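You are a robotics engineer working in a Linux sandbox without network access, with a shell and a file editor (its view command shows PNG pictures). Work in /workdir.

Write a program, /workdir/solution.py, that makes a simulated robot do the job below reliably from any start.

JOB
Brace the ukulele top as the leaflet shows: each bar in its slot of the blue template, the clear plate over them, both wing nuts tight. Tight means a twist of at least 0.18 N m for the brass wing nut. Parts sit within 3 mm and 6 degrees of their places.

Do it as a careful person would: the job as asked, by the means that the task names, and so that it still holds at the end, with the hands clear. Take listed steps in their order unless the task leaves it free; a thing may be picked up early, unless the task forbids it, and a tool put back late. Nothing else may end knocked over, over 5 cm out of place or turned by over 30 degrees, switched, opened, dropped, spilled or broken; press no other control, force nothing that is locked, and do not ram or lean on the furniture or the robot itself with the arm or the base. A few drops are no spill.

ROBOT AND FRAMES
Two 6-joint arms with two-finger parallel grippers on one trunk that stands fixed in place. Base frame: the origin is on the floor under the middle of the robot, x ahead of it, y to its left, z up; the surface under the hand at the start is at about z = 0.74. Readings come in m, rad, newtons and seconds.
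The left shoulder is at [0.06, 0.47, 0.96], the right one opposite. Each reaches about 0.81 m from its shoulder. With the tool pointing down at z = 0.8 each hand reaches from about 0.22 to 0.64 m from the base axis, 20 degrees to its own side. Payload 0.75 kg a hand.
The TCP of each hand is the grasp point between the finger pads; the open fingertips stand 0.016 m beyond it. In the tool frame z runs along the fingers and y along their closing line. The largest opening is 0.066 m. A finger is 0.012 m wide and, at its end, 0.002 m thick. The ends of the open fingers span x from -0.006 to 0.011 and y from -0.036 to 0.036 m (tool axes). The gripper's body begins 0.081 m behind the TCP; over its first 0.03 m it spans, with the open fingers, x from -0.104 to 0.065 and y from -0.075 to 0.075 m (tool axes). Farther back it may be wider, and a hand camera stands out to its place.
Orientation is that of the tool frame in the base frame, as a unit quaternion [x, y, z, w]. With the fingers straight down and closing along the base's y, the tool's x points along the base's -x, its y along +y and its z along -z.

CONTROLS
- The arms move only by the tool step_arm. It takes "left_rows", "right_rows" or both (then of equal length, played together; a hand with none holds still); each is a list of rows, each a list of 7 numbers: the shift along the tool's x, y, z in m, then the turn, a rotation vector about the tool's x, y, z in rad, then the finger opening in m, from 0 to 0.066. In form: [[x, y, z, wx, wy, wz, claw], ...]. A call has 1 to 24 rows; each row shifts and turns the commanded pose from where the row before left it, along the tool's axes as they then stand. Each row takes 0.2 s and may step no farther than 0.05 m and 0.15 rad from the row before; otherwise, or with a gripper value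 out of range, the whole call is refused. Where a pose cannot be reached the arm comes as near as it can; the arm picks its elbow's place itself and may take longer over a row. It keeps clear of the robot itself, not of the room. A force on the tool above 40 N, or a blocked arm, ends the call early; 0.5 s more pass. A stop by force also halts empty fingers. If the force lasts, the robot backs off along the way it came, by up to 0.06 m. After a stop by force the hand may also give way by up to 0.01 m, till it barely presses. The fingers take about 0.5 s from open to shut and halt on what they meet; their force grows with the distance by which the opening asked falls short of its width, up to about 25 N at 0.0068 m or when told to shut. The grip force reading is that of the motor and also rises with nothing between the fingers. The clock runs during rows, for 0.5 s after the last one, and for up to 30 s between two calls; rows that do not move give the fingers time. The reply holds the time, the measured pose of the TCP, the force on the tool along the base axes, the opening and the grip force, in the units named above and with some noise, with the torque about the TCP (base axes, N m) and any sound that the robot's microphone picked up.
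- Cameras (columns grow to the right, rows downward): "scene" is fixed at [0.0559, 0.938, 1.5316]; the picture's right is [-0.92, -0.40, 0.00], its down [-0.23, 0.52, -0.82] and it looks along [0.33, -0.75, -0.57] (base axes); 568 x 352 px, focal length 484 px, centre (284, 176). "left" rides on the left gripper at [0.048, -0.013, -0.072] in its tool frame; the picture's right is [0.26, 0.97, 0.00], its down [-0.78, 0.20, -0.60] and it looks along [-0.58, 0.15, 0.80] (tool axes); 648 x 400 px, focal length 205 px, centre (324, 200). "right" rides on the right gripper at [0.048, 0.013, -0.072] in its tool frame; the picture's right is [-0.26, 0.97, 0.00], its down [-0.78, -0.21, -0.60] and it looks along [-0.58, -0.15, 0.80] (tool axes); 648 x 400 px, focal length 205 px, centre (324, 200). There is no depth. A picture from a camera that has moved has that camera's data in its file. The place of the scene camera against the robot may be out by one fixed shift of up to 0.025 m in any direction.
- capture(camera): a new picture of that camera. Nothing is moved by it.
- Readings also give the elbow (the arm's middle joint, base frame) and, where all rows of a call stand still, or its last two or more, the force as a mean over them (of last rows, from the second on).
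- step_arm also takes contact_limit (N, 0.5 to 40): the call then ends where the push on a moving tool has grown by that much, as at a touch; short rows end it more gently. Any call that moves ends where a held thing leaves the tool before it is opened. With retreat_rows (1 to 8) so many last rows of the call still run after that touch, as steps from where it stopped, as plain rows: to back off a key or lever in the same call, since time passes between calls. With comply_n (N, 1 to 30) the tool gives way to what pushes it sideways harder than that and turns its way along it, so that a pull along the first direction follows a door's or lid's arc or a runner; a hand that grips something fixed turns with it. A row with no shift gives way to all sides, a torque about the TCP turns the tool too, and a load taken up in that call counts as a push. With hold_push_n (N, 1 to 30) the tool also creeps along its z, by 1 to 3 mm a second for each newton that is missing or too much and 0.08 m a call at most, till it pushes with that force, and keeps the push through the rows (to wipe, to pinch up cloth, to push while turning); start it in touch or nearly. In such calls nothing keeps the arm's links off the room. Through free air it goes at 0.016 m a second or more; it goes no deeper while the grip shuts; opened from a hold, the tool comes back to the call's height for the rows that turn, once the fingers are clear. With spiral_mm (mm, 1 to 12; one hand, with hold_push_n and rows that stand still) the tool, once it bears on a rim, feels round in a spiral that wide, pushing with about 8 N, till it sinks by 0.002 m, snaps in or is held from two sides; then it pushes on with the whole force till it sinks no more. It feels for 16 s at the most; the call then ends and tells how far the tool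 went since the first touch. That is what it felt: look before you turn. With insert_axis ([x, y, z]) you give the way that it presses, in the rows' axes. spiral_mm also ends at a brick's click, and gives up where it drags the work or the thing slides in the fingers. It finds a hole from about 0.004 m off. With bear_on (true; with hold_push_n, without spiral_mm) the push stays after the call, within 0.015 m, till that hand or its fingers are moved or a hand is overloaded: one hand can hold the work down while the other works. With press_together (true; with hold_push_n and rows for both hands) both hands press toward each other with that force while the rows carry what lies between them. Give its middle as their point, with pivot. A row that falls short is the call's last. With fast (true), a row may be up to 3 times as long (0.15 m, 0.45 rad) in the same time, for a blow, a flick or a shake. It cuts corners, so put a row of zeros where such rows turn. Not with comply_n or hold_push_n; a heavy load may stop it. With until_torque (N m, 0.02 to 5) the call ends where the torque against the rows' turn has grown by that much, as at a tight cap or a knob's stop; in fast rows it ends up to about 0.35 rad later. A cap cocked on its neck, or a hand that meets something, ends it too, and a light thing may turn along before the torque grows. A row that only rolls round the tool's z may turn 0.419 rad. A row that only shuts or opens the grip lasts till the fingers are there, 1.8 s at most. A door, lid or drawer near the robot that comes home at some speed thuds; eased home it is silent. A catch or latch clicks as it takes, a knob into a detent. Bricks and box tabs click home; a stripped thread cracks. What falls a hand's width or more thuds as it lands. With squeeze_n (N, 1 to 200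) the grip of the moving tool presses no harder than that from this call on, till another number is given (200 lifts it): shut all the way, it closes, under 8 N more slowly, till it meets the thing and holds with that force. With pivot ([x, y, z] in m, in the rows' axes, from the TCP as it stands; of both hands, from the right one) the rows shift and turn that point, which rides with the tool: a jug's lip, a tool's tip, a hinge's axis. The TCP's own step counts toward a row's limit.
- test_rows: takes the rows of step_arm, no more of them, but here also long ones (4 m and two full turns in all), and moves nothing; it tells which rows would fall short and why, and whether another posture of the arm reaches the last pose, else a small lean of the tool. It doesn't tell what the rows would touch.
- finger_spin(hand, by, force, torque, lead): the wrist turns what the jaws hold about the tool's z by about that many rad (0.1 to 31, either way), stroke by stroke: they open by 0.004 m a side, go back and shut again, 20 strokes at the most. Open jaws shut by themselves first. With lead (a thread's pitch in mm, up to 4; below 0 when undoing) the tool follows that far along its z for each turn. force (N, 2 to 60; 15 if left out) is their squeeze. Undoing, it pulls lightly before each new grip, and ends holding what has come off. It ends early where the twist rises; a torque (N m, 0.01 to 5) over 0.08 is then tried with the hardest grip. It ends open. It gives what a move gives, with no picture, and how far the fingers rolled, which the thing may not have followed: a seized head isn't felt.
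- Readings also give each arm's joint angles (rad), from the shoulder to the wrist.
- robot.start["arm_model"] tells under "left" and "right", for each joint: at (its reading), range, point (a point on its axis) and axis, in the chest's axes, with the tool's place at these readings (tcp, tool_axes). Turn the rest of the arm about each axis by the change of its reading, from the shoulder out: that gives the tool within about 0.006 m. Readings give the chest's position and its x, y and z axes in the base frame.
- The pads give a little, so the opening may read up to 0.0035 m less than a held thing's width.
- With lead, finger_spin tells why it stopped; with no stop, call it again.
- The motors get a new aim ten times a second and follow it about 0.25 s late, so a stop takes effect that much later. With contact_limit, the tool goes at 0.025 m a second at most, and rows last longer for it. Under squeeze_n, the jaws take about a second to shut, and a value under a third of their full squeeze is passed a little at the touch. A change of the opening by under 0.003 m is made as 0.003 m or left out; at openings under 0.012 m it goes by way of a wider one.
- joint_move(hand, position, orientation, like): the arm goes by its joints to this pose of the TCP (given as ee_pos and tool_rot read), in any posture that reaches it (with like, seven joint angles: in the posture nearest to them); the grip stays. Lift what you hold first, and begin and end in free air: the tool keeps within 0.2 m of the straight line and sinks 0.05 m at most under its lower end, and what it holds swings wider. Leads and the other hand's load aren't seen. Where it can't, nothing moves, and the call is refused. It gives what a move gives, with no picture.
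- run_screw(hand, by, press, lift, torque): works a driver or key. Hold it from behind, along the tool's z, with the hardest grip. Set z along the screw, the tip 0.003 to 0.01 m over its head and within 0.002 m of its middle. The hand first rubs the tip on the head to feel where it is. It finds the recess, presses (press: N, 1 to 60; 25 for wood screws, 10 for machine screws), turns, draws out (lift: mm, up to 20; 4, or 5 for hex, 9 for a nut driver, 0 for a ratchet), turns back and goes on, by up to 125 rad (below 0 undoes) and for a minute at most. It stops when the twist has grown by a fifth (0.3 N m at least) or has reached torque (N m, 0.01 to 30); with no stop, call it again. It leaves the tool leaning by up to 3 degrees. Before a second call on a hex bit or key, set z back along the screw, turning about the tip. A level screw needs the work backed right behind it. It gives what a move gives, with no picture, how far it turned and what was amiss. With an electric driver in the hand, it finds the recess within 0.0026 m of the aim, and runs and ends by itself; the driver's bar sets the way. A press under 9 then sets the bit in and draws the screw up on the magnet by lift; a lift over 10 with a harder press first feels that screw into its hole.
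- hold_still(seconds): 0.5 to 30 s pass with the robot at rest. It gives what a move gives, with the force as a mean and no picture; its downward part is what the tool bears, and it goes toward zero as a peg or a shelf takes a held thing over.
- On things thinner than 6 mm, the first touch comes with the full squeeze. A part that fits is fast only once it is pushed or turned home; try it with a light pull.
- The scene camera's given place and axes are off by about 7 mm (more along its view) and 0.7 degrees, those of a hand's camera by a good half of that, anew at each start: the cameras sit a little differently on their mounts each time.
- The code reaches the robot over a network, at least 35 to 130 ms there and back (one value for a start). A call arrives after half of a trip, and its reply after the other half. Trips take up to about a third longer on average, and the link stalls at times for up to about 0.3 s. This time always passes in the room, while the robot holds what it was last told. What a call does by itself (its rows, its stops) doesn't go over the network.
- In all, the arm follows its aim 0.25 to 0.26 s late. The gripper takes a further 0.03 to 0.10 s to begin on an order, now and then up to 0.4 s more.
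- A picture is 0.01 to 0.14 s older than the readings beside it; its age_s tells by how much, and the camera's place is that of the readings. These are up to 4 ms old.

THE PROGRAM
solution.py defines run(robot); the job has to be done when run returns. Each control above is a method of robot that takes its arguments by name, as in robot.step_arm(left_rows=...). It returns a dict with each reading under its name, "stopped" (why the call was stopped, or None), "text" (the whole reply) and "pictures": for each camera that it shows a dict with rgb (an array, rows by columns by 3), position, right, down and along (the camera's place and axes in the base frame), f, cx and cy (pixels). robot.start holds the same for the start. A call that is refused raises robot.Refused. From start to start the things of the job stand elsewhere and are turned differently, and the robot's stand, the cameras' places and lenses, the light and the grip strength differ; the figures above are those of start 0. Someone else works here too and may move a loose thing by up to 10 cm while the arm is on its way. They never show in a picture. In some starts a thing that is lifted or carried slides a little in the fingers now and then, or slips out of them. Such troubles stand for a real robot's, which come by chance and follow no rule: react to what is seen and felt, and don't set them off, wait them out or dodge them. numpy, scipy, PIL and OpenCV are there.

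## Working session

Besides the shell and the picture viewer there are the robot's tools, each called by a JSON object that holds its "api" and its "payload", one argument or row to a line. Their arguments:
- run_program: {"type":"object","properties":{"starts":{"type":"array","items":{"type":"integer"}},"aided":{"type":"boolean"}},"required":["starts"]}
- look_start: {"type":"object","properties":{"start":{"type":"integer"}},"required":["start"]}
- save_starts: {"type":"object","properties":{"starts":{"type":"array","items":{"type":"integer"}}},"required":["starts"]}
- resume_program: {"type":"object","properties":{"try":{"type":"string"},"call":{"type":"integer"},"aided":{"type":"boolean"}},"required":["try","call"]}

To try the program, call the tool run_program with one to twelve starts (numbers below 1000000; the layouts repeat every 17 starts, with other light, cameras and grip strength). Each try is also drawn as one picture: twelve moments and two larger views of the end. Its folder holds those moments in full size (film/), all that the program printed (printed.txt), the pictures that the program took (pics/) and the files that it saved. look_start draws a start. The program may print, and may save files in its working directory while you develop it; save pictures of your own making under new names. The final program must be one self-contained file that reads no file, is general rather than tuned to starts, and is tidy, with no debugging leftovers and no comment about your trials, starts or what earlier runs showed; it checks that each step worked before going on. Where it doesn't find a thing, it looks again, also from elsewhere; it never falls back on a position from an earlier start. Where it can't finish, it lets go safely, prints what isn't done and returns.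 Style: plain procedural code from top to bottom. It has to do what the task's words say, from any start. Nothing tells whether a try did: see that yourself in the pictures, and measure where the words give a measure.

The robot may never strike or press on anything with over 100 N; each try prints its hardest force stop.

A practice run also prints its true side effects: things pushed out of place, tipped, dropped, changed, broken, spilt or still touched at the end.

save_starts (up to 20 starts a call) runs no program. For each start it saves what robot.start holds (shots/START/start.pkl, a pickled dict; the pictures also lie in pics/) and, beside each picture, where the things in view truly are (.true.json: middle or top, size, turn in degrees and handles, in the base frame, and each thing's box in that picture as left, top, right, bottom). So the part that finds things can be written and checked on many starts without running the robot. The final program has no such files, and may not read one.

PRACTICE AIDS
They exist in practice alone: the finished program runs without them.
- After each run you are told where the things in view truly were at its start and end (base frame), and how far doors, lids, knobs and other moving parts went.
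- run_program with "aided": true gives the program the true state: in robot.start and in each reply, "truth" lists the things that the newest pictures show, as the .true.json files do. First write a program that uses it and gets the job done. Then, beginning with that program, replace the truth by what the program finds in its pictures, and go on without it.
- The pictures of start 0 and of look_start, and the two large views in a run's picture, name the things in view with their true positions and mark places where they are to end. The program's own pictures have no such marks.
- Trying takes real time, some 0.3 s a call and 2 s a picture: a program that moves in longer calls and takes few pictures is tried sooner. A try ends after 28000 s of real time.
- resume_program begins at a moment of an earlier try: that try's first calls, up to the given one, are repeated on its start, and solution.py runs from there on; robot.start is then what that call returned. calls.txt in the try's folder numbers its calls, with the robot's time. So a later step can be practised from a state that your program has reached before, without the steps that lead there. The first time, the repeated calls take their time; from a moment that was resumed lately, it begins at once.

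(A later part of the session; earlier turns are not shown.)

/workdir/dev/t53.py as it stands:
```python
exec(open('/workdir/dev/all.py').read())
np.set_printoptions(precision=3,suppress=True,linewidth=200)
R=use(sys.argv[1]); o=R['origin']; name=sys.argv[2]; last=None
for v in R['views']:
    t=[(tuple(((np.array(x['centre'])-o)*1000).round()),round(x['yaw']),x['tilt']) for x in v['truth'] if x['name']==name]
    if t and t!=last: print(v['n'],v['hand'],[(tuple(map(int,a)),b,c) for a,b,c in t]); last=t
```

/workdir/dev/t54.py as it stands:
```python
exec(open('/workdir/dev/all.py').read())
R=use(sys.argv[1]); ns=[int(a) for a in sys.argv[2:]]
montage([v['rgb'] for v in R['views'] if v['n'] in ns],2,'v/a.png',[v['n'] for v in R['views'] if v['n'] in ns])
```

```bash
cd /workdir; python3 dev/t54.py 030_start85 112 114 116 118 2>&1 | tail -3; python3 dev/t53.py 2>&1 | tail -3; sed -n '/^\[100 /,/^\[125 /p' runs/030_start85/log.txt | cut -c1-200
```

```text
    R=use(sys.argv[1]); o=R['origin']; name=sys.argv[2]; last=None
          ~~~~~~~~^^^
IndexError: list index out of range
[100 219s] grip long cross bar 0.94 [-0.93  0.85 -1.18 48.36 14.19  4.44] (116.7,147.2,40.5 y90.1 p-0.2 r-9.3) (117,144,46 y-90 T6)
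[100 219s] held long cross bar inf
[100 219s] spot long cross bar 2.409 (-83.0,-60.0,34.2 y90.0 p0.0 r-10.0)
[102 223s]   slid? 0.567 [ 10.29   0.12   2.41  -0.51 -44.43   2.7 ]
[102 223s] grip long cross bar 0.66 [  0.49  -0.01   0.07 -10.03 -15.08  -2.95] (-87.2,-61.7,52.3 y90.4 p1.5 r-9.0) (-87,-64,58 y-90 T6)
[114 249s] study long cross bar (-85.1,-61.8,34.3 y92.4 p-0.2 r-12.0) 0.638 (-85,-62,35 y-88 T19)
[118 256s] study long cross bar (-85.2,-61.9,34.4 y92.4 p-0.2 r-14.1) 0.706 (-85,-62,35 y-88 T19)
[118 256s] plan long cross bar 1.062 right (-1.4,0.0,14.9 y0.0 p-7.0 r180.0) 25.0 8.5
[121 278s] refine long cross bar (-83.5,-60.9,35.8 y92.3 p-0.5 r-2.5) 0.515 [1.62 1.03 2.26] (-85,-62,35 y-88 T19)
[124 284s] gap long cross bar 7.8 [0.5  0.14 1.56] [-1.3 -2.4  3. ]
[126 285s]   slid? 0.657 [ -3.73   0.46  -3.48  36.99 140.21  -6.14]
[126 285s] grip long cross bar 0.622 [  4.19   0.27  -2.47  10.66  -2.44 -20.94] (-84.1,-56.6,77.0 y93.5 p-0.9 r-1.6) (-84,-62,76 y-87 T3)
[126 285s] held long cross bar 0.093
[128 290s] grip long cross bar 0.966 [ -5.5   -0.25   2.81 -21.92  35.71  18.  ] (5.6,-109.7,56.9 y179.1 p2.0 r-1.5) (6,-109,57 y-1 T3)
[128 290s] aim (-1.4,0.1,0.7 y0.6 p0.2 r0.5) (-1,0,37 y-89 T0)
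[130 293s]   above [-3.34  0.42  6.76] (0.3,-0.1,13.5 y-0.2 p-9.0 r-179.4)
[133 300s]   shut 7.8 [-1.28  0.18  2.41]
[134 302s]   pushed 7.8 [1.55 0.27 2.36]
[142 318s] seated? 0 0.953 [0.68 0.68 0.5 ] (0,-92,36 y1 T0) (0.0,-92.2,36.4 y0.0 p0.0 r0.0)
[142 318s] MARK bar seated
[143 324s]   detour 10 0.0 (-154.8,501.9,260.0 y-178.5 p0.0 r180.0) (158.9,234.9,87.0 y151.2 p-8.6 r180.0) [43.   39.71]
[148 334s] study short cross bar (160.3,237.9,12.9 y90.0 p-0.1 r-2.6) 0.948 (160,238,13 y-90 T0)
[148 334s] plan short cross bar 5.962 left (13.3,1.6,13.4 y179.1 p6.9 r-172.9) 26.517 8.5
[152 346s] refine short cross bar (159.5,237.8,11.8 y89.9 p1.2 r-0.2) 0.86 [-0.72 -0.12 -1.65] (160,238,13 y-90 T0)
[156 353s] gap short cross bar 7.8 [ 0.28 -0.21  1.42] [-3.5  1.9  3.9]
[158 355s] grip short cross bar 0.899 [  0.6    0.15  -1.22 -21.29 -15.84  -1.68] (158.6,238.9,46.4 y89.8 p2.3 r-5.3) (159,239,47 y-90 T6)
[158 355s] held short cross bar inf
[158 355s] spot short cross bar 1.896 (-84.1,-41.4,34.2 y90.8 p0.0 r-10.0)
[160 359s] grip short cross bar 0.792 [-0.18  0.15 -0.04 25.98  4.63  2.85] (-86.3,-45.6,58.8 y90.9 p-0.3 r-11.3) (-86,-45,60 y-89 T11)
[169 380s] study short cross bar (-83.9,-39.8,33.3 y92.4 p0.4 r-6.9) 0.849 (-84,-40,35 y-88 T8)
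[169 380s] plan short cross bar 1.033 right (5.3,0.0,14.1 y180.0 p7.0 r180.0) 25.0 8.5
[172 385s] refine short cross bar (-84.5,-40.1,34.5 y92.3 p0.6 r-2.1) 0.896 [-0.6  -0.22  1.05] (-84,-40,35 y-88 T8)
[176 392s] gap short cross bar 7.8 [0.7  0.41 1.29] [-0.7 -1.8  3.5]
[178 394s] grip short cross bar 0.76 [ 0.3  -0.07 -0.17 25.48 -7.61 -8.09] (-86.0,-39.2,72.6 y92.9 p1.1 r-3.2) (-86,-39,73 y-87 T3)
[178 394s] held short cross bar 0.06
[180 398s] grip short cross bar 0.927 [ 0.04 -0.03  0.26  4.64 -2.68  2.07] (-2.2,-32.9,58.8 y-179.0 p0.1 r-0.3) (-2,-33,59 y1 T0)
[180 398s] aim (-1.2,-0.3,0.4 y0.4 p-0.0 r-0.1) (-1,0,37 y-89 T0)
[182 401s]   above [-3.57  0.63  4.83] (5.4,-0.3,12.8 y179.7 p7.7 r178.3)
[185 408s]   shut 7.8 [-0.5  -1.02  1.77]
[186 410s]   pushed 7.8 [ 3.15 -0.96  1.68]
[195 430s] seated? 1 0.822 [0.64 0.63 0.5 ] (-1,-17,36 y1 T0) (0.0,-18.2,36.4 y0.0 p0.0 r0.0)
[195 430s] MARK bar seated
[196 436s]   detour 16 0.0 (-154.8,501.9,260.0 y-178.5 p0.0 r180.0) (124.6,254.5,83.8 y151.3 p8.6 r180.0) [43.   36.07]
[201 446s] study long brace (107.3,267.7,12.3 y80.9 p0.3 r-3.5) 0.845 (107,268,13 y81 T0)
[201 446s] plan long brace 1.372 left (7.2,0.0,13.9 y180.0 p14.0 r180.0) 23.0 8.5
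[205 458s] refine long brace (106.0,267.8,11.7 y81.0 p0.0 r3.4) 0.926 [-1.34  0.18 -1.83] (107,268,13 y81 T0)
[209 464s] gap long brace 5.8 [ 1.72 -1.17  2.06] [-7.3  4.4  1.5]
[211 466s] grip long brace 0.911 [ 0.36  0.24 -0.89  7.51 -6.56  0.14] (106.1,267.4,51.6 y81.1 p0.5 r3.1) (107,268,53 y81 T4)
[211 466s] held long brace 0.307
[213 470s] grip long brace 0.93 [  0.09  -0.07  -0.72 -21.08  -7.48  -5.19] (-21.1,40.5,60.1 y90.3 p0.4 r1.1) (-21,41,61 y90 T0)
[213 470s] aim (-1.4,0.0,0.3 y0.6 p0.3 r-0.2) (-1,0,37 y-89 T0)
[216 475s]   above [-3.04  0.13  4.01] (8.2,-0.0,10.0 y179.7 p15.0 r-179.1)
[219 482s]   shut 5.8 [0.88 0.13 3.88]
[220 484s]   pushed 5.8 [ 3.68 -0.78  3.87]
[228 501s] seated? 2 0.868 [0.76 0.67 0.53] (-1,43,36 y91 T0) (0.0,43.3,36.4 y90.0 p0.0 r0.0)
[228 501s] MARK bar seated
[232 507s] study long brace (25.9,238.2,9.3 y90.1 p0.4 r5.7) 0.741 (25,238,13 y-90 T0)
[232 507s] plan long brace 2.214 left (-8.9,1.7,14.1 y2.7 p20.8 r172.5) 24.532 7.283
[235 517s] refine long brace (25.7,239.3,7.4 y90.1 p0.2 r0.3) 0.734 [-0.2   1.11 -1.91] (25,238,13 y-90 T0)
[241 528s] gap long brace 5.8 [-0.87  1.31 -1.51] [-7.2  7.8  6.4]
[243 530s] grip long brace 0.745 [ 0.36  0.68 -1.21 31.14  3.61  9.99] (25.4,240.4,43.1 y90.4 p0.7 r-4.5) (25,239,48 y-90 T6)
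[243 530s] held long brace 0.772
[246 538s] grip long brace 0.81 [  -0.04    0.78    0.7  -106.27   -4.07  -46.69] (42.3,41.7,55.9 y-99.0 p-0.7 r-6.8) (44,44,61 y81 T2)
[246 538s] aim (-2.3,-1.0,-1.4 y0.3 p0.1 r0.2) (-1,0,37 y-89 T0)
[251 547s]   above [-1.86  0.    6.06] (-10.3,0.3,15.2 y-2.3 p21.0 r-174.9)
[254 554s]   shut 5.8 [ 0.33 -0.47  3.79]
[255 555s]   pushed 5.8 [ 1.34 -0.42  3.88]
[263 573s] seated? 3 0.87 [0.74 0.66 0.55] (30,42,36 y80 T0) (30.9,42.3,36.4 y80.0 p0.0 r0.0)
[263 573s] MARK bar seated
[267 579s] study long brace (70.2,237.8,12.8 y90.0 p0.0 r-0.5) 0.973 (70,238,13 y-90 T0)
[267 579s] plan long brace 1.234 left (0.6,0.0,15.6 y0.0 p-14.0 r180.0) 23.0 8.5
[270 587s] refine long brace (70.3,236.4,11.2 y90.1 p-0.3 r-3.6) 0.916 [ 0.16 -1.39 -2.25] (70,238,13 y-90 T0)
[277 598s] gap long brace 5.8 [-0.39  0.14  1.04] [-1.2 -0.2  1.5]
[279 600s] grip long brace 0.752 [ 0.72  0.3  -1.11  3.94  1.71 -0.25] (69.7,237.5,49.2 y90.5 p-0.1 r-3.0) (70,238,51 y-90 T3)
[279 600s] held long brace 0.199
[281 603s] grip long brace 0.775 [ 0.02 -0.14 -0.51 -0.95  2.64  1.78] (-49.2,38.4,63.2 y100.5 p0.0 r-0.2) (-49,39,64 y-79 T0)
[281 603s] aim (-0.9,0.1,-0.0 y0.6 p0.1 r-0.1) (-1,0,37 y-90 T0)
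[286 612s]   above [-1.88  0.22  6.01] (-0.6,0.2,13.1 y0.1 p-14.5 r179.9)
[289 618s]   shut 5.8 [-2.6  -0.12  2.82]
[290 620s]   pushed 5.8 [-0.86  0.5   2.82]
[298 634s] seated? 4 0.852 [0.7  0.65 0.5 ] (-32,43,36 y-80 T0) (-30.9,42.3,36.4 y100.0 p0.0 r0.0)
[298 634s] MARK bar seated
[302 642s] study short brace (-20.2,237.5,12.3 y89.9 p0.1 r-0.0) 0.915 (-20,238,13 y-90 T0)
[302 642s] plan short brace 1.137 left (-1.4,0.0,14.9 y0.0 p-7.0 r180.0) 23.0 8.5
[305 649s] refine short brace (-20.1,237.6,12.2 y90.2 p-0.0 r-2.0) 0.932 [ 0.14  0.13 -1.27] (-20,238,13 y-90 T0)
[309 656s] gap short brace 5.8 [-0.94 -0.87 -0.08] [-0.1  0.5  4.2]
[311 658s] grip short brace 0.898 [ -0.66   0.16   0.1  -14.14   0.64   2.3 ] (-19.3,238.5,49.2 y90.4 p0.3 r-2.7) (-19,239,50 y-90 T2)
[311 658s] held short brace 0.151
[313 662s] grip short brace 0.78 [ 0.03  0.17 -0.03 -9.32 -3.    5.29] (19.2,89.3,54.7 y160.6 p0.2 r-0.7) (19,89,56 y-19 T1)
[313 662s] aim (-1.4,0.0,-0.2 y0.4 p-0.4 r-0.3) (-1,0,37 y-90 T0)
[318 672s]   above [-2.21 -0.6   7.79] (0.0,-0.0,15.0 y0.4 p-7.0 r-178.6)
[321 678s]   shut 5.8 [-0.18 -0.55  1.23]
[322 680s]   pushed 5.8 [ 1.99 -0.89  1.28]
[330 694s] seated? 5 0.829 [0.6  0.64 0.58] (24,106,36 y-20 T0) (27.0,105.7,36.4 y-20.0 p0.0 r0.0)
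[330 694s] MARK bar seated
[334 702s] study short brace (-96.9,246.6,11.9 y59.3 p0.3 r-0.4) 0.771 (-97,247,13 y59 T0)
[334 702s] plan short brace 1.035 left (-3.4,0.0,14.0 y0.0 p0.0 r180.0) 23.0 8.5
[337 711s] refine short brace (-97.7,245.5,12.5 y59.5 p0.0 r-1.4) 0.816 [-0.79 -1.09 -1.  ] (-97,247,13 y59 T0)
[343 720s] gap short brace 5.8 [ 1.53 -0.57  1.78] [-1.8  1.8  0.8]
[345 722s] grip short brace 0.831 [ 0.78  0.05 -0.46 -6.1  -0.38 -0.07] (-97.4,247.3,54.0 y59.3 p0.3 r-1.6) (-97,248,56 y59 T1)
[345 722s] held short brace 0.084
[347 726s]   slid? 0.569 [ 0.06 -0.02 -0.8   5.02 25.8  -4.6 ]
[347 726s] grip short brace 0.553 [-0.02  0.05 -0.11  7.42  0.26  1.99] (-37.1,123.1,58.5 y20.4 p-0.1 r0.9) (-37,123,60 y21 T1)
[347 726s] aim (-1.4,-0.4,-0.4 y0.6 p0.2 r-0.1) (-1,0,37 y-90 T0)
[351 733s]   above [-1.63 -0.69  7.62] (-4.4,0.1,11.7 y0.1 p-0.1 r179.9)
[354 740s]   shut 5.8 [-0.52 -0.37  4.2 ]
[355 741s]   pushed 5.8 [-0.43 -0.73  4.01]
[363 760s] seated? 6 0.9 [0.73 0.69 0.6 ] (-28,106,36 y21 T0) (-27.0,105.7,36.4 y20.0 p0.0 r0.0)
[363 760s] MARK bar seated
[372 778s] seated? 0 0.926 [0.71 0.68 0.5 ] (0,-92,36 y0 T0) (0.0,-92.2,36.4 y0.0 p0.0 r0.0)
[372 778s] seated? 1 0.924 [0.7  0.56 0.74] (0,-17,36 y0 T0) (0.0,-18.2,36.4 y0.0 p0.0 r0.0)
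[372 778s] seated? 2 0.822 [0.78 0.75 0.68] (-1,43,36 y91 T0) (0.0,43.3,36.4 y90.0 p0.0 r0.0)
[372 778s] seated? 3 0.915 [0.75 0.77 0.58] (30,42,36 y80 T0) (30.9,42.3,36.4 y80.0 p0.0 r0.0)
[372 778s] seated? 4 0.861 [0.81 0.84 0.58] (-32,43,36 y-80 T0) (-30.9,42.3,36.4 y100.0 p0.0 r0.0)
[376 786s] seated? 4 0.836 [0.73 0.7  0.64] (-32,43,36 y-80 T0) (-30.9,42.3,36.4 y100.0 p0.0 r0.0)
[376 786s] seated? 5 0.782 [0.6  0.61 0.58] (24,106,36 y-20 T0) (27.0,105.7,36.4 y-20.0 p0.0 r0.0)
[376 786s] seated? 6 0.882 [0.86 0.83 0.75] (-28,106,36 y21 T0) (-27.0,105.7,36.4 y20.0 p0.0 r0.0)
[381 799s] seated? 6 0.907 [0.7  0.74 0.63] (-28,106,36 y21 T0) (-27.0,105.7,36.4 y20.0 p0.0 r0.0)
[381 799s] MARK bars checked
[386 811s] study plate (175.1,1.2,25.1 y89.8 p-0.5 r1.3) 0.915 (175,0,20 y-90 T0)
[386 811s] plan plate 2.792 right (-29.3,1.0,8.8 y3.7 p27.8 r172.1) 38.045 13.745
[390 820s] refine plate (175.5,0.4,25.0 y89.9 p-0.8 r1.1) 0.794 [ 0.38 -0.8  -0.12] (175,0,20 y-90 T0)
[396 830s] gap plate 20.1 [ 0.21 -1.62  0.61] [-6.7 -3.3  2.7]
[398 832s] grip plate 0.857 [ 1.8   0.22 -1.71  5.08 20.59 -0.63] (171.5,-0.8,53.7 y90.8 p-0.8 r-4.9) (172,-3,48 y-89 T3)
[398 832s] held plate 0.74
[401 839s] grip plate 0.791 [-0.57 -0.12 -0.06  8.68  0.21  6.69] (-1.7,-2.9,103.4 y90.7 p-0.3 r0.9) (-2,-4,99 y-89 T2)
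[401 839s] aim (-1.0,-0.8,-1.1 y0.3 p-0.0 r0.1) (-1,0,37 y-90 T0)
[407 853s] watched 3 0.808 (-1.3,-2.7,105.6 y90.4 p-0.7 r1.6) held (-1.4,-1.9,105.8 y90.4 p-0.2 r0.7) jig (-0.9,-0.9,-0.0 y0.3 p0.0 r0.0) (-2,-3,101 y-89 T2) (-1,0,37 y-90 T0)
[407 853s] MARK aimed
[411 861s]   down 3.5 [ 0.32 -0.72  0.02] [0.7 0.4 0.4] 0.108
[412 862s]   down 2.3 [ 0.02 -0.94 -0.61] [ 0.2 -1.9  0.3] -0.127
[413 863s]   down 1.1 [ 0.61 -0.45  0.38] [1.1 0.5 1.5] 0.502
[414 864s]   down -0.1 [ 0.33 -0.63  1.22] [ 1.8 -0.2  0.8] 0.606
[415 865s]   down -1.3 [-0.24 -0.38  0.74] [0.5 1.2 1.1] 0.52
[416 866s]   down -2.5 [-0.31 -0.63  0.77] [1.3 0.6 0.7] 0.43
[417 867s]   down -3.7 [-0.83 -0.83  0.28] [-1.1 -0.4 -0.8] -0.108
[418 868s]   down -4.9 [-0.59 -0.71  0.06] [-0.2 -0.4  2.1] 0.544
[419 869s]   down -7.0 [-0.42 -0.76  0.09] [ 0.9 -0.2  0.6] 0.181
[420 870s]   down -9.0 [-0.52 -0.62 -0.24] [-0.5 -0.1  1. ] 0.17
[421 871s]   down -11.0 [-1.09 -1.05 -0.69] [-2.6 -1.5  0.7] -0.055
[422 873s]   down -13.0 [-0.88 -0.73 -0.39] [-1.7 -0.9  1. ] 0.121
[428 885s] watched 3 0.796 (-0.8,0.0,70.5 y89.9 p0.4 r0.7) held (-1.0,0.1,69.2 y89.9 p-0.1 r0.3) jig (-1.0,-1.8,-0.0 y0.5 p0.0 r0.0) (-2,-1,64 y-89 T1) (-1,0,37 y-90 T0)
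[428 885s] holes [ -1.06   0.03 -14.45  -0.63   0.03 -12.56]
[435 898s] plate laid 0.717 [1.46 0.2  1.65] (-1.2,0.2,60.9 y90.2 p0.4 r-0.1) (-2,0,55 y-89 T0)
[435 898s] MARK plate laid
[439 907s] study wing nut (200.0,-193.0,16.0 y75.1 p-0.8 r0.1) 0.879 (199,-193,15 y76 T0)
[439 907s] plan wing nut 1.733 right (-7.2,0.0,9.9 y0.0 p14.0 r180.0) 31.0 6.0
[443 917s] refine wing nut (199.6,-193.4,15.8 y74.3 p-0.2 r-0.1) 0.858 [-0.47 -0.32  0.28] (199,-193,15 y76 T0)
[449 926s] gap wing nut 13.8 [-0.78 -1.09  1.26] [5.4 1.4 4.3]
[451 928s]   slid? 0.826 [  1.11  -0.12  -0.42 -14.24  10.45 -32.29]
[451 928s] grip wing nut 0.826 [  1.11  -0.12  -0.42 -14.24  10.45 -32.29] (197.9,-193.4,51.2 y76.2 p-0.3 r-0.7) (198,-193,51 y76 T1)
[451 928s] held wing nut 0.099
[453 932s] grip wing nut 0.738 [-0.08 -0.03  0.12  1.51 -1.28 -1.7 ] (0.6,-149.4,91.3 y135.8 p-0.0 r-0.2) (1,-149,92 y136 T1)
[453 932s] aim (-1.0,0.2,-0.5 y1.0 p0.0 r0.1) (-1,0,37 y-90 T0)
[453 932s] MARK aimed
[458 941s]   down 3.5 [-1.35 -1.14 -0.35] [-3.2 -2.2  2.4] 0.485
[459 942s]   down 2.3 [-1.35 -1.06  0.48] [-2.1 -1.   1.8] 0.61
[460 943s]   down 1.1 [-1.3  -0.44  0.34] [-1.7 -1.3  2.6] 0.765
[461 944s]   down -0.1 [-1.39 -0.19  0.59] [-1.6 -1.1  2.2] 0.747
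[462 945s]   down -1.3 [-1.27 -0.07  0.11] [-1.8 -2.1  2.3] 0.612
[463 946s]   down -2.5 [-1.23  0.09  0.32] [-1.8 -1.2  2.3] 0.682
[464 947s]   down -3.7 [-0.94  0.06 -0.18] [-2.5 -1.1  3.1] 0.713
[465 948s]   down -4.9 [-0.84  0.22  0.04] [-1.9 -2.   2.6] 0.662
[466 949s]   down -7.0 [-0.67  0.06 -0.14] [-0.6 -1.4  3. ] 0.705
[467 950s]   down -9.0 [-0.78 -0.01  1.05] [-0.5 -0.9  3.2] 1.149
[473 962s] nut seen 0.824 (-0.2,-147.0,66.1 y136.1 p0.1 r-0.5) (0,-146,65 y137 T0)
[473 962s] MARK nut on
[477 970s] study wing nut (-71.3,-206.5,14.9 y118.6 p-0.2 r-0.1) 0.902 (-72,-206,15 y-61 T0)
[477 970s] plan wing nut 5.886 right (0.0,0.0,10.5 y180.0 p0.0 r180.0) 31.0 6.0
[480 975s] refine wing nut (-71.7,-206.5,15.4 y119.3 p-0.3 r0.4) 0.879 [-0.42 -0.05 -0.07] (-72,-206,15 y-61 T0)
[484 982s] gap wing nut 13.9 [ 0.03 -0.63  1.05] [2.1 1.3 2.5]
[486 983s] grip wing nut 0.736 [ 0.7   0.04 -0.72  9.35  4.32 -4.92] (-70.0,-205.4,57.5 y119.6 p-0.3 r-0.3) (-70,-205,57 y-61 T1)
[486 983s] held wing nut inf
[486 983s] spot wing nut 2.028 (-83.4,-20.1,35.5 y90.4 p0.0 r0.0)
[488 988s] grip wing nut 0.837 [ 0.05 -0.01  0.03 -4.41 -3.58  7.85] (-85.0,-18.6,58.8 y90.4 p0.1 r0.3) (-85,-18,59 y-89 T0)
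[496 1001s] study wing nut (-85.4,-18.2,35.9 y90.3 p1.9 r-12.7) 0.843 (-85,-18,37 y-90 T12)
[496 1001s] plan wing nut 2.226 left (0.6,-0.3,12.7 y0.0 p-14.0 r180.0) 31.0 4.8
[500 1011s] refine wing nut (-85.4,-18.4,36.7 y89.4 p2.1 r-12.6) 0.815 [ 0.05 -0.16  0.78] (-85,-18,37 y-90 T12)
[506 1023s] gap wing nut 13.9 [-0.68 -0.88 -0.28] [-3.9  8.5  2.9]
[508 1024s] grip wing nut 0.896 [  0.49   0.06   0.13 -36.63   7.9   -0.45] (-85.1,-17.5,69.2 y89.8 p2.8 r-14.2) (-85,-17,70 y-90 T14)
[508 1024s] held wing nut 0.111
[510 1027s] grip wing nut 0.756 [ 0.06 -0.   -0.08  6.78  1.62 -2.47] (-0.5,145.9,93.1 y135.5 p-0.6 r0.5) (0,146,94 y-44 T0)
[510 1027s] aim (-1.6,-0.2,-0.2 y0.1 p-0.1 r0.0) (-1,0,37 y-90 T0)
[510 1027s] MARK aimed
[513 1032s]   down 3.5 [-0.85  0.39 -1.51] [-2.2  3.4  0.6] -0.353
[514 1033s]   down 2.3 [-0.81  0.63 -1.47] [-3.2  2.8  2.1] 0.035
[515 1034s]   down 1.1 [-0.67  0.41 -0.83] [-2.6  2.4  1. ] -0.025
[516 1036s]   down -0.1 [-0.67  0.48 -0.9 ] [-2.2  2.2  2.8] 0.4
[517 1036s]   down -1.3 [-0.77  0.59 -2.94] [-3.   3.5  2.2] -0.429
[518 1037s]   down -2.5 [-0.24  0.08 -1.76] [-0.2 -0.2  1.1] -0.312
[519 1038s]   down -3.7 [-0.18  0.02 -0.68] [-2.9  1.7  1.8] 0.224
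[520 1039s]   down -4.9 [-0.38  0.13 -0.49] [-2.3  1.2  2.6] 0.488
[521 1041s]   down -7.0 [-0.13 -0.26 -0.99] [-1.7  1.1  2.8] 0.369
[522 1042s]   down -9.0 [-0.42 -0.26 -0.74] [-1.7  2.   2.5] 0.378
[528 1052s] nut seen 0.779 (-0.7,145.1,65.0 y135.3 p-2.4 r-1.7) (-2,146,64 y-44 T0)
[528 1052s] MARK nut on
[533 1067s] nut seen 0.88 (0.1,-146.9,66.0 y136.3 p0.3 r-0.9) (0,-146,65 y137 T0)
[533 1067s] MARK nut on
[536 1072s] refine wing nut (0.3,-146.3,65.9 y136.1 p-0.1 r0.3) 0.804 [-0.   -0.81 -0.12] (0,-146,65 y137 T0)
[541 1084s]   stroke 0 True 13.8 [ 0.5  -0.05 -0.96] [ 0.13 -0.25  0.13]
[547 1099s]   stroke 1 True 13.8 [ 0.19  0.11 -0.24] [-0.02  0.19  0.  ]
[551 1109s]   stroke 2 True 13.8 [ 0.18 -0.52 -1.49] [-0.12  0.    0.09]
[556 1121s]   stroke 3 True 13.8 [-0.29 -0.72 -1.88] [ 0.06 -0.29  0.1 ]
[561 1134s]   stroke 4 True 13.8 [ 0.01 -0.34 -0.48] [ 0.04 -0.06  0.  ]
[566 1147s]   stroke 5 True 13.8 [-0.19  0.13 -1.19] [ 0.16 -0.01 -0.03]
[571 1160s]   stroke 6 True 13.8 [ 0.37 -0.35 -1.05] [ 0.23 -0.16 -0.01]
[577 1175s]   stroke 7 True 12.9 [-0.15  0.31 -0.56] [ 0.01  0.17 -0.01]
[582 1187s]   stroke 8 True 12.9 [ 0.44 -0.36 -2.29] [ 0.12 -0.03  0.03]
[587 1200s]   stroke 9 True 12.9 [-0.3  -0.28 -1.5 ] [ 0.14 -0.23  0.03]
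[592 1212s]   stroke 10 True 12.9 [-0.31 -0.12 -0.56] [ 0.11 -0.15  0.  ]
[597 1223s]   stroke 11 True 12.9 [-0.58  0.37 -1.66] [-0.07 -0.1   0.09]
[601 1229s] MARK nut snug
[607 1246s] nut seen 0.741 (0.3,146.0,63.4 y134.9 p-0.6 r-0.9) (-2,146,64 y-44 T0)
[607 1246s] MARK nut on
[610 1249s] refine wing nut (-2.2,146.0,63.7 y136.5 p-0.2 r0.7) 0.796 [ 0.74 -0.41  0.36] (-2,146,64 y-44 T0)
[619 1265s]   stroke 0 True 13.8 [-0.13  0.31 -1.55] [ 0.05 -0.08  0.05]
[624 1276s]   stroke 1 True 13.8 [-0.63 -0.64 -2.46] [-0.05 -0.09  0.04]
[629 1288s]   stroke 2 True 13.8 [-0.16  0.31 -2.34] [0.14 0.02 0.01]
[634 1299s]   stroke 3 True 13.8 [-0.46 -0.57  0.32] [-0.23 -0.21  0.05]
[638 1308s]   stroke 4 True 13.8 [-0.69 -0.47 -1.09] [0.07 0.01 0.07]
[642 1317s]   stroke 5 True 13.8 [-0.04 -0.22 -1.27] [-0.05 -0.02  0.08]
[646 1325s]   stroke 6 True 13.8 [ 0.05  0.45 -1.85] [0.09 0.05 0.04]
[652 1338s]   stroke 7 True 12.9 [-0.12  0.14 -1.65] [ 0.07 -0.03  0.03]
[658 1350s]   stroke 8 True 12.9 [ 0.53  0.67 -0.55] [0.2  0.14 0.  ]
[663 1362s]   stroke 9 True 12.9 [-0.02 -0.49  0.06] [-0.16 -0.04  0.06]
[668 1374s]   stroke 10 True 12.9 [-0.02 -0.45  0.15] [-0.1   0.05  0.07]
[673 1385s]   stroke 11 True 12.9 [ 0.63  0.46 -1.73] [0.15 0.16 0.09]
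[679 1398s] STOPPED step_arm stopped in row 17 (left hand): the torque grew by the amount asked; the commanded pose is now the measured one
[679 1398s] TEXT step_arm stopped in row 17 (left hand): the torque grew by the amount asked; the commanded pose is now the measured one
[679 1398s]   stroke 12 False 12.9 [ 0.42 -0.31  0.48] [ 0.05  0.12 -0.02]
[679 1398s] MARK nut bears
[680 1399s]   twist 0.22 1.25 12.9 [ 3.2 -3.4  2.1]
[681 1400s]   twist 0.26 1.292 12.9 [ 2.9 -3.4  2.9]
[682 1401s]   twist 0.24 1.326 12.9 [-0.5  1.6  0.5]
[683 1401s]   twist 0.22 1.367 12.9 [-0.8  0.3  1.2]
[684 1402s]   twist 0.31 1.407 12.9 [ 3.  -3.8  1.6]
[685 1403s]   twist 0.3 1.424 12.9 [ 3.2 -3.4  1.9]
[686 1404s]   twist 0.28 1.445 12.9 [-3.6  4.  -2.7]
[687 1404s]   twist 0.35 1.484 12.9 [ 3.6 -3.4  0.7]
[688 1405s]   twist 0.28 1.499 12.9 [-3.6  3.2 -3. ]
[689 1406s]   twist 0.36 1.541 12.9 [ 3.  -3.9  2.2]
[690 1407s]   twist 0.36 1.555 12.9 [ 3.3 -3.4  3.3]
[691 1408s]   twist 0.39 1.578 12.9 [-3.4  3.4 -2.1]
[692 1408s]   twist 0.38 1.6 12.9 [ 5.3 -6.9  4.3]
[693 1409s]   twist 0.41 1.614 12.9 [-5.7  5.  -2.7]
[694 1410s]   twist 0.42 1.635 12.9 [-4.5  3.6 -3.4]
[695 1411s]   twist 0.4 1.653 13.1 [-3.7  3.1 -3.2]
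[696 1412s]   twist 0.31 1.681 13.1 [-1.3  0.1  0.1]
[697 1413s]   twist 0.4 1.696 13.1 [-4.2  3.2 -3.3]
[698 1414s]   twist 0.44 1.712 13.1 [-4.2  4.  -3.5]
[699 1414s]   twist 0.42 1.735 13.1 [-3.9  4.4 -2.9]
[700 1415s]   twist 0.43 1.749 13.1 [ 4.9 -4.7  2.5]
[701 1416s]   twist 0.42 1.768 13.1 [-2.4  2.9 -2.2]
[702 1417s]   twist 0.46 1.787 13.1 [ 4.7 -3.8  2.2]
[710 1429s] nut seen 0.809 (0.3,145.1,58.1 y56.8 p-0.6 r-0.7) (-1,146,58 y-123 T0)
[710 1429s] MARK nut tight
[715 1444s] nut seen 0.813 (-0.0,-146.7,59.4 y167.0 p-0.4 r-0.4) (0,-146,59 y167 T0)
[715 1444s] MARK nut on
[718 1450s] refine wing nut (-0.0,-146.0,59.0 y166.8 p-0.3 r0.1) 0.772 [-0.13 -0.49 -0.43] (0,-146,59 y167 T0)
[722 1456s]   stroke 0 True 13.6 [ 0.6  -0.12 -0.87] [ 0.19 -0.13  0.02]
[727 1465s] STOPPED step_arm stopped in row 5 (right hand): the torque grew by the amount asked; the commanded pose is now the measured one
[727 1465s] TEXT step_arm stopped in row 5 (right hand): the torque grew by the amount asked; the commanded pose is now the measured one
[727 1465s]   stroke 1 False 12.9 [ 0.17  0.03 -0.49] [ 0.16 -0.16 -0.14]
[727 1465s] MARK nut bears
[728 1466s]   twist 0.09 -1.225 12.9 [0.9 0.9 0. ]
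[729 1466s]   twist 0.29 -1.194 12.9 [ 0.4 -0.1  0.1]
[730 1467s]   twist 0.31 -1.162 12.9 [ 1.1  0.5 -1.8]
[731 1468s]   twist 0.27 -1.143 12.9 [ 0.7  1.  -2.1]
[732 1469s]   twist 0.34 -1.107 12.9 [-2.  -0.5 -0.7]
[733 1470s]   twist 0.32 -1.091 12.9 [1.8 0.7 0.4]
[734 1470s]   twist 0.35 -1.072 12.9 [-2.2 -2.3 -0.3]
[735 1471s]   twist 0.35 -1.047 12.9 [-2.5 -2.  -0.2]
[736 1472s]   twist 0.39 -1.03 12.9 [-1.9 -3.2 -2.1]
[737 1473s]   twist 0.42 -1.007 12.9 [-2.  -2.2 -2.9]
[738 1474s]   twist 0.39 -0.993 12.9 [-2.9 -2.6 -2.4]
[739 1474s]   twist 0.34 -0.97 12.9 [2.3 1.1 1. ]
[740 1475s]   twist 0.39 -0.951 12.9 [-0.3  0.2 -1.2]
[741 1476s]   twist 0.42 -0.934 12.9 [ 0.5 -1.1 -0.5]
[742 1477s]   twist 0.37 -0.916 12.9 [ 0.3 -0.7 -0.3]
[743 1478s]   twist 0.43 -0.899 12.9 [ 0.7  0.  -0.7]
[744 1478s]   twist 0.38 -0.874 12.9 [3.6 1.5 1.1]
[745 1479s]   twist 0.4 -0.862 13.1 [-2.9 -2.4 -2.5]
[746 1480s]   twist 0.38 -0.84 13.1 [ 2.  -0.1  1.4]
[747 1481s]   twist 0.45 -0.82 13.1 [-2.8 -3.1 -2.3]
[755 1494s] nut seen 0.805 (-0.8,-145.5,61.3 y112.6 p-0.6 r-1.0) (0,-145,59 y112 T0)
[755 1494s] MARK nut tight
[760 1508s] nut seen 0.833 (-0.3,144.7,59.0 y57.6 p1.3 r-1.1) (-1,147,58 y-123 T0)
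[760 1508s] MARK nut on
[763 1513s] refine wing nut (-1.5,146.4,58.7 y56.8 p-0.3 r0.4) 0.789 [-0.13 -1.63 -0.29] (-1,147,58 y-123 T0)
[771 1526s] STOPPED step_arm stopped in row 5 (left hand): the torque grew by the amount asked; the commanded pose is now the measured one
[771 1526s] TEXT step_arm stopped in row 5 (left hand): the torque grew by the amount asked; the commanded pose is now the measured one
[771 1526s]   stroke 0 False 13.1 [ 2.96  2.7  -1.84] [-0.13  0.01 -0.07]
[771 1526s] MARK nut bears
[772 1527s]   twist 0.2 -1.4 12.9 [-2.7  2.7 -1.3]
[773 1528s]   twist 0.23 -1.358 13.1 [-5.7  5.2 -4.2]
[774 1529s]   twist 0.29 -1.321 13.3 [ 3.  -3.5  0.8]
[775 1529s]   twist 0.37 -1.29 13.4 [-4.3  2.6 -2.2]
[776 1530s]   twist 0.39 -1.271 13.4 [-0.1 -1.4 -1.3]
[777 1531s]   twist 0.4 -1.257 13.6 [ 0.6 -1.4 -0.9]
[778 1532s]   twist 0.41 -1.243 13.6 [-0.8 -0.4 -1.9]
[779 1533s]   twist 0.44 -1.225 13.8 [-0.3 -1.6 -1.7]
[780 1533s]   twist 0.46 -1.208 13.8 [-1.8  0.6 -1.5]
[788 1546s] nut seen 0.808 (-0.8,145.9,57.9 y55.7 p1.1 r-1.9) (-2,147,58 y-125 T0)
[788 1546s] MARK nut tight
[793 1559s] nut seen 0.83 (-0.4,-145.6,61.2 y112.9 p-0.2 r-1.5) (0,-145,59 y113 T0)
[793 1559s] MARK nut on
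[796 1564s] refine wing nut (0.3,-145.4,60.5 y112.4 p-0.4 r0.1) 0.781 [ 0.12 -1.15 -0.69] (0,-145,59 y113 T0)
[801 1573s] STOPPED step_arm stopped in row 4 (right hand): the torque grew by the amount asked; the commanded pose is now the measured one
[801 1573s] TEXT step_arm stopped in row 4 (right hand): the torque grew by the amount asked; the commanded pose is now the measured one
[801 1573s]   stroke 0 False 12.9 [-0.16 -0.26 -0.56] [ 0.19 -0.17 -0.05]
[801 1573s] MARK nut bears
[802 1574s]   twist 0.2 -0.829 12.9 [-2.2 -2.7  0.3]
[803 1574s]   twist 0.45 -0.805 12.9 [-2.2 -1.7 -1.7]
[811 1587s] nut seen 0.855 (0.1,-146.8,60.2 y110.8 p0.1 r-0.5) (0,-145,59 y111 T0)
[811 1587s] MARK nut tight
[812 1592s] MARK end
[812 1592s] real time 2397.325 cpu 165.793 MB 244.52
```

```bash
cd /workdir; rm -rf src_bak_0305; cp -r src src_bak_0305; python3 dev/final.py /workdir/solution.py; python3 -m py_compile solution.py; grep -n -E "\blog\(|mark\(|DEV|truth|true_near|show\(|pickle|open\(|traceback|import " solution.py; echo ---; grep -n "#" solution.py | cut -c1-170; python3 -m pyflakes solution.py 2>&1 | head
```

```text
unused top {'run'}
UNDEFINED in persist {'tries'}
/workdir/solution.py 2216 lines; longest 160
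6:from itertools import product
8:import cv2
9:import numpy as np
10:from scipy import ndimage
11:from scipy.interpolate import CubicSpline
12:from scipy.optimize import least_squares
13:from scipy.spatial.transform import Rotation
668:    return np.concatenate([np.log(colours + 12), np.clip((colours[..., 1:2] - 195) / 30, 0, 1)], -1)
742:    warmth = np.log((colours[..., 0] + 12) / (colours[..., 2] + 12))
963:    light = np.log(view["rgb"].sum(2) + 40.0)
---
18:DOWN = np.diag([-1.0, 1.0, -1.0])          # tool axes with the fingers straight down
22:WIDE = 0.066                               # largest finger opening
24:JOB = {}                                   # the robot and what is known of the work
25:ARM = {}                                   # state and calibration of each arm
94:# ---------------------------------------------------------------- the arms
99:# Joints: waist, upper arm's rise, elbow's bend, forearm roll, wrist pitch, wrist roll.
102:DEAD_BAND = np.array([1.3, 11.0, 6.5, 2.5, 3.3, 3.0]) * 1e-3     # half widths, from friction
104:RUN_UP = 6e-3                               # least travel of a joint in a careful approach
105:SPARE = 0.03                                # how far past the limits a joint may be aimed
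107:# Calibration: joint offsets, give under gravity, camera mount, pose of the jig.
312:# ---------------------------------------------------------------- shapes
349:# Each part has its origin in its middle, x along its length and z up.
355:          "plate": [rounded_block((85, 10, 9), 2.7)],              # seen by its wooden handle
367:# A finger, with y counted outward from its pad, and the rest of the gripper, in the tool frame.
397:# ---------------------------------------------------------------- room to move
401:DECK_EDGE, SHOULDER_RADIUS = np.array([0.17, 0.83]), 0.127          # x and z in the base frame
581:# ---------------------------------------------------------------- the jig, and seeing it
584:# Slots: kind of bar, middle x and y in mm, direction in degrees, length and width in mm.
589:SOUND_HOLE = (-55.2, 24.8)                  # y and radius in mm
590:# Distance of the template's outline from the middle in mm, every 7.5 degrees from -y round to +y.
978:# ---------------------------------------------------------------- finding the parts
980:BENCH = ((-0.145, 0.36), (-0.29, 0.39))     # where parts may lie
1180:# ---------------------------------------------------------------- looking around
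1290:# ---------------------------------------------------------------- getting ready
1373:# ---------------------------------------------------------------- taking hold
1375:PAD_GIVE = 1.1 * MM                         # the opening reads this much under a held part's width
1580:# ---------------------------------------------------------------- moving parts about
1582:DETOUR = 4.5                                # the price of putting a part down to take it anew
1867:# ---------------------------------------------------------------- the bars
1869:SEATED = 36.4 * MM                          # height of a bar's middle in its slot
1976:# ---------------------------------------------------------------- the plate and the nuts
1980:TIGHT = 0.45                                # N m as read: the twist asked for, with room for the wrist's friction
2160:# ---------------------------------------------------------------- the job
python3.13: No module named pyflakes
```

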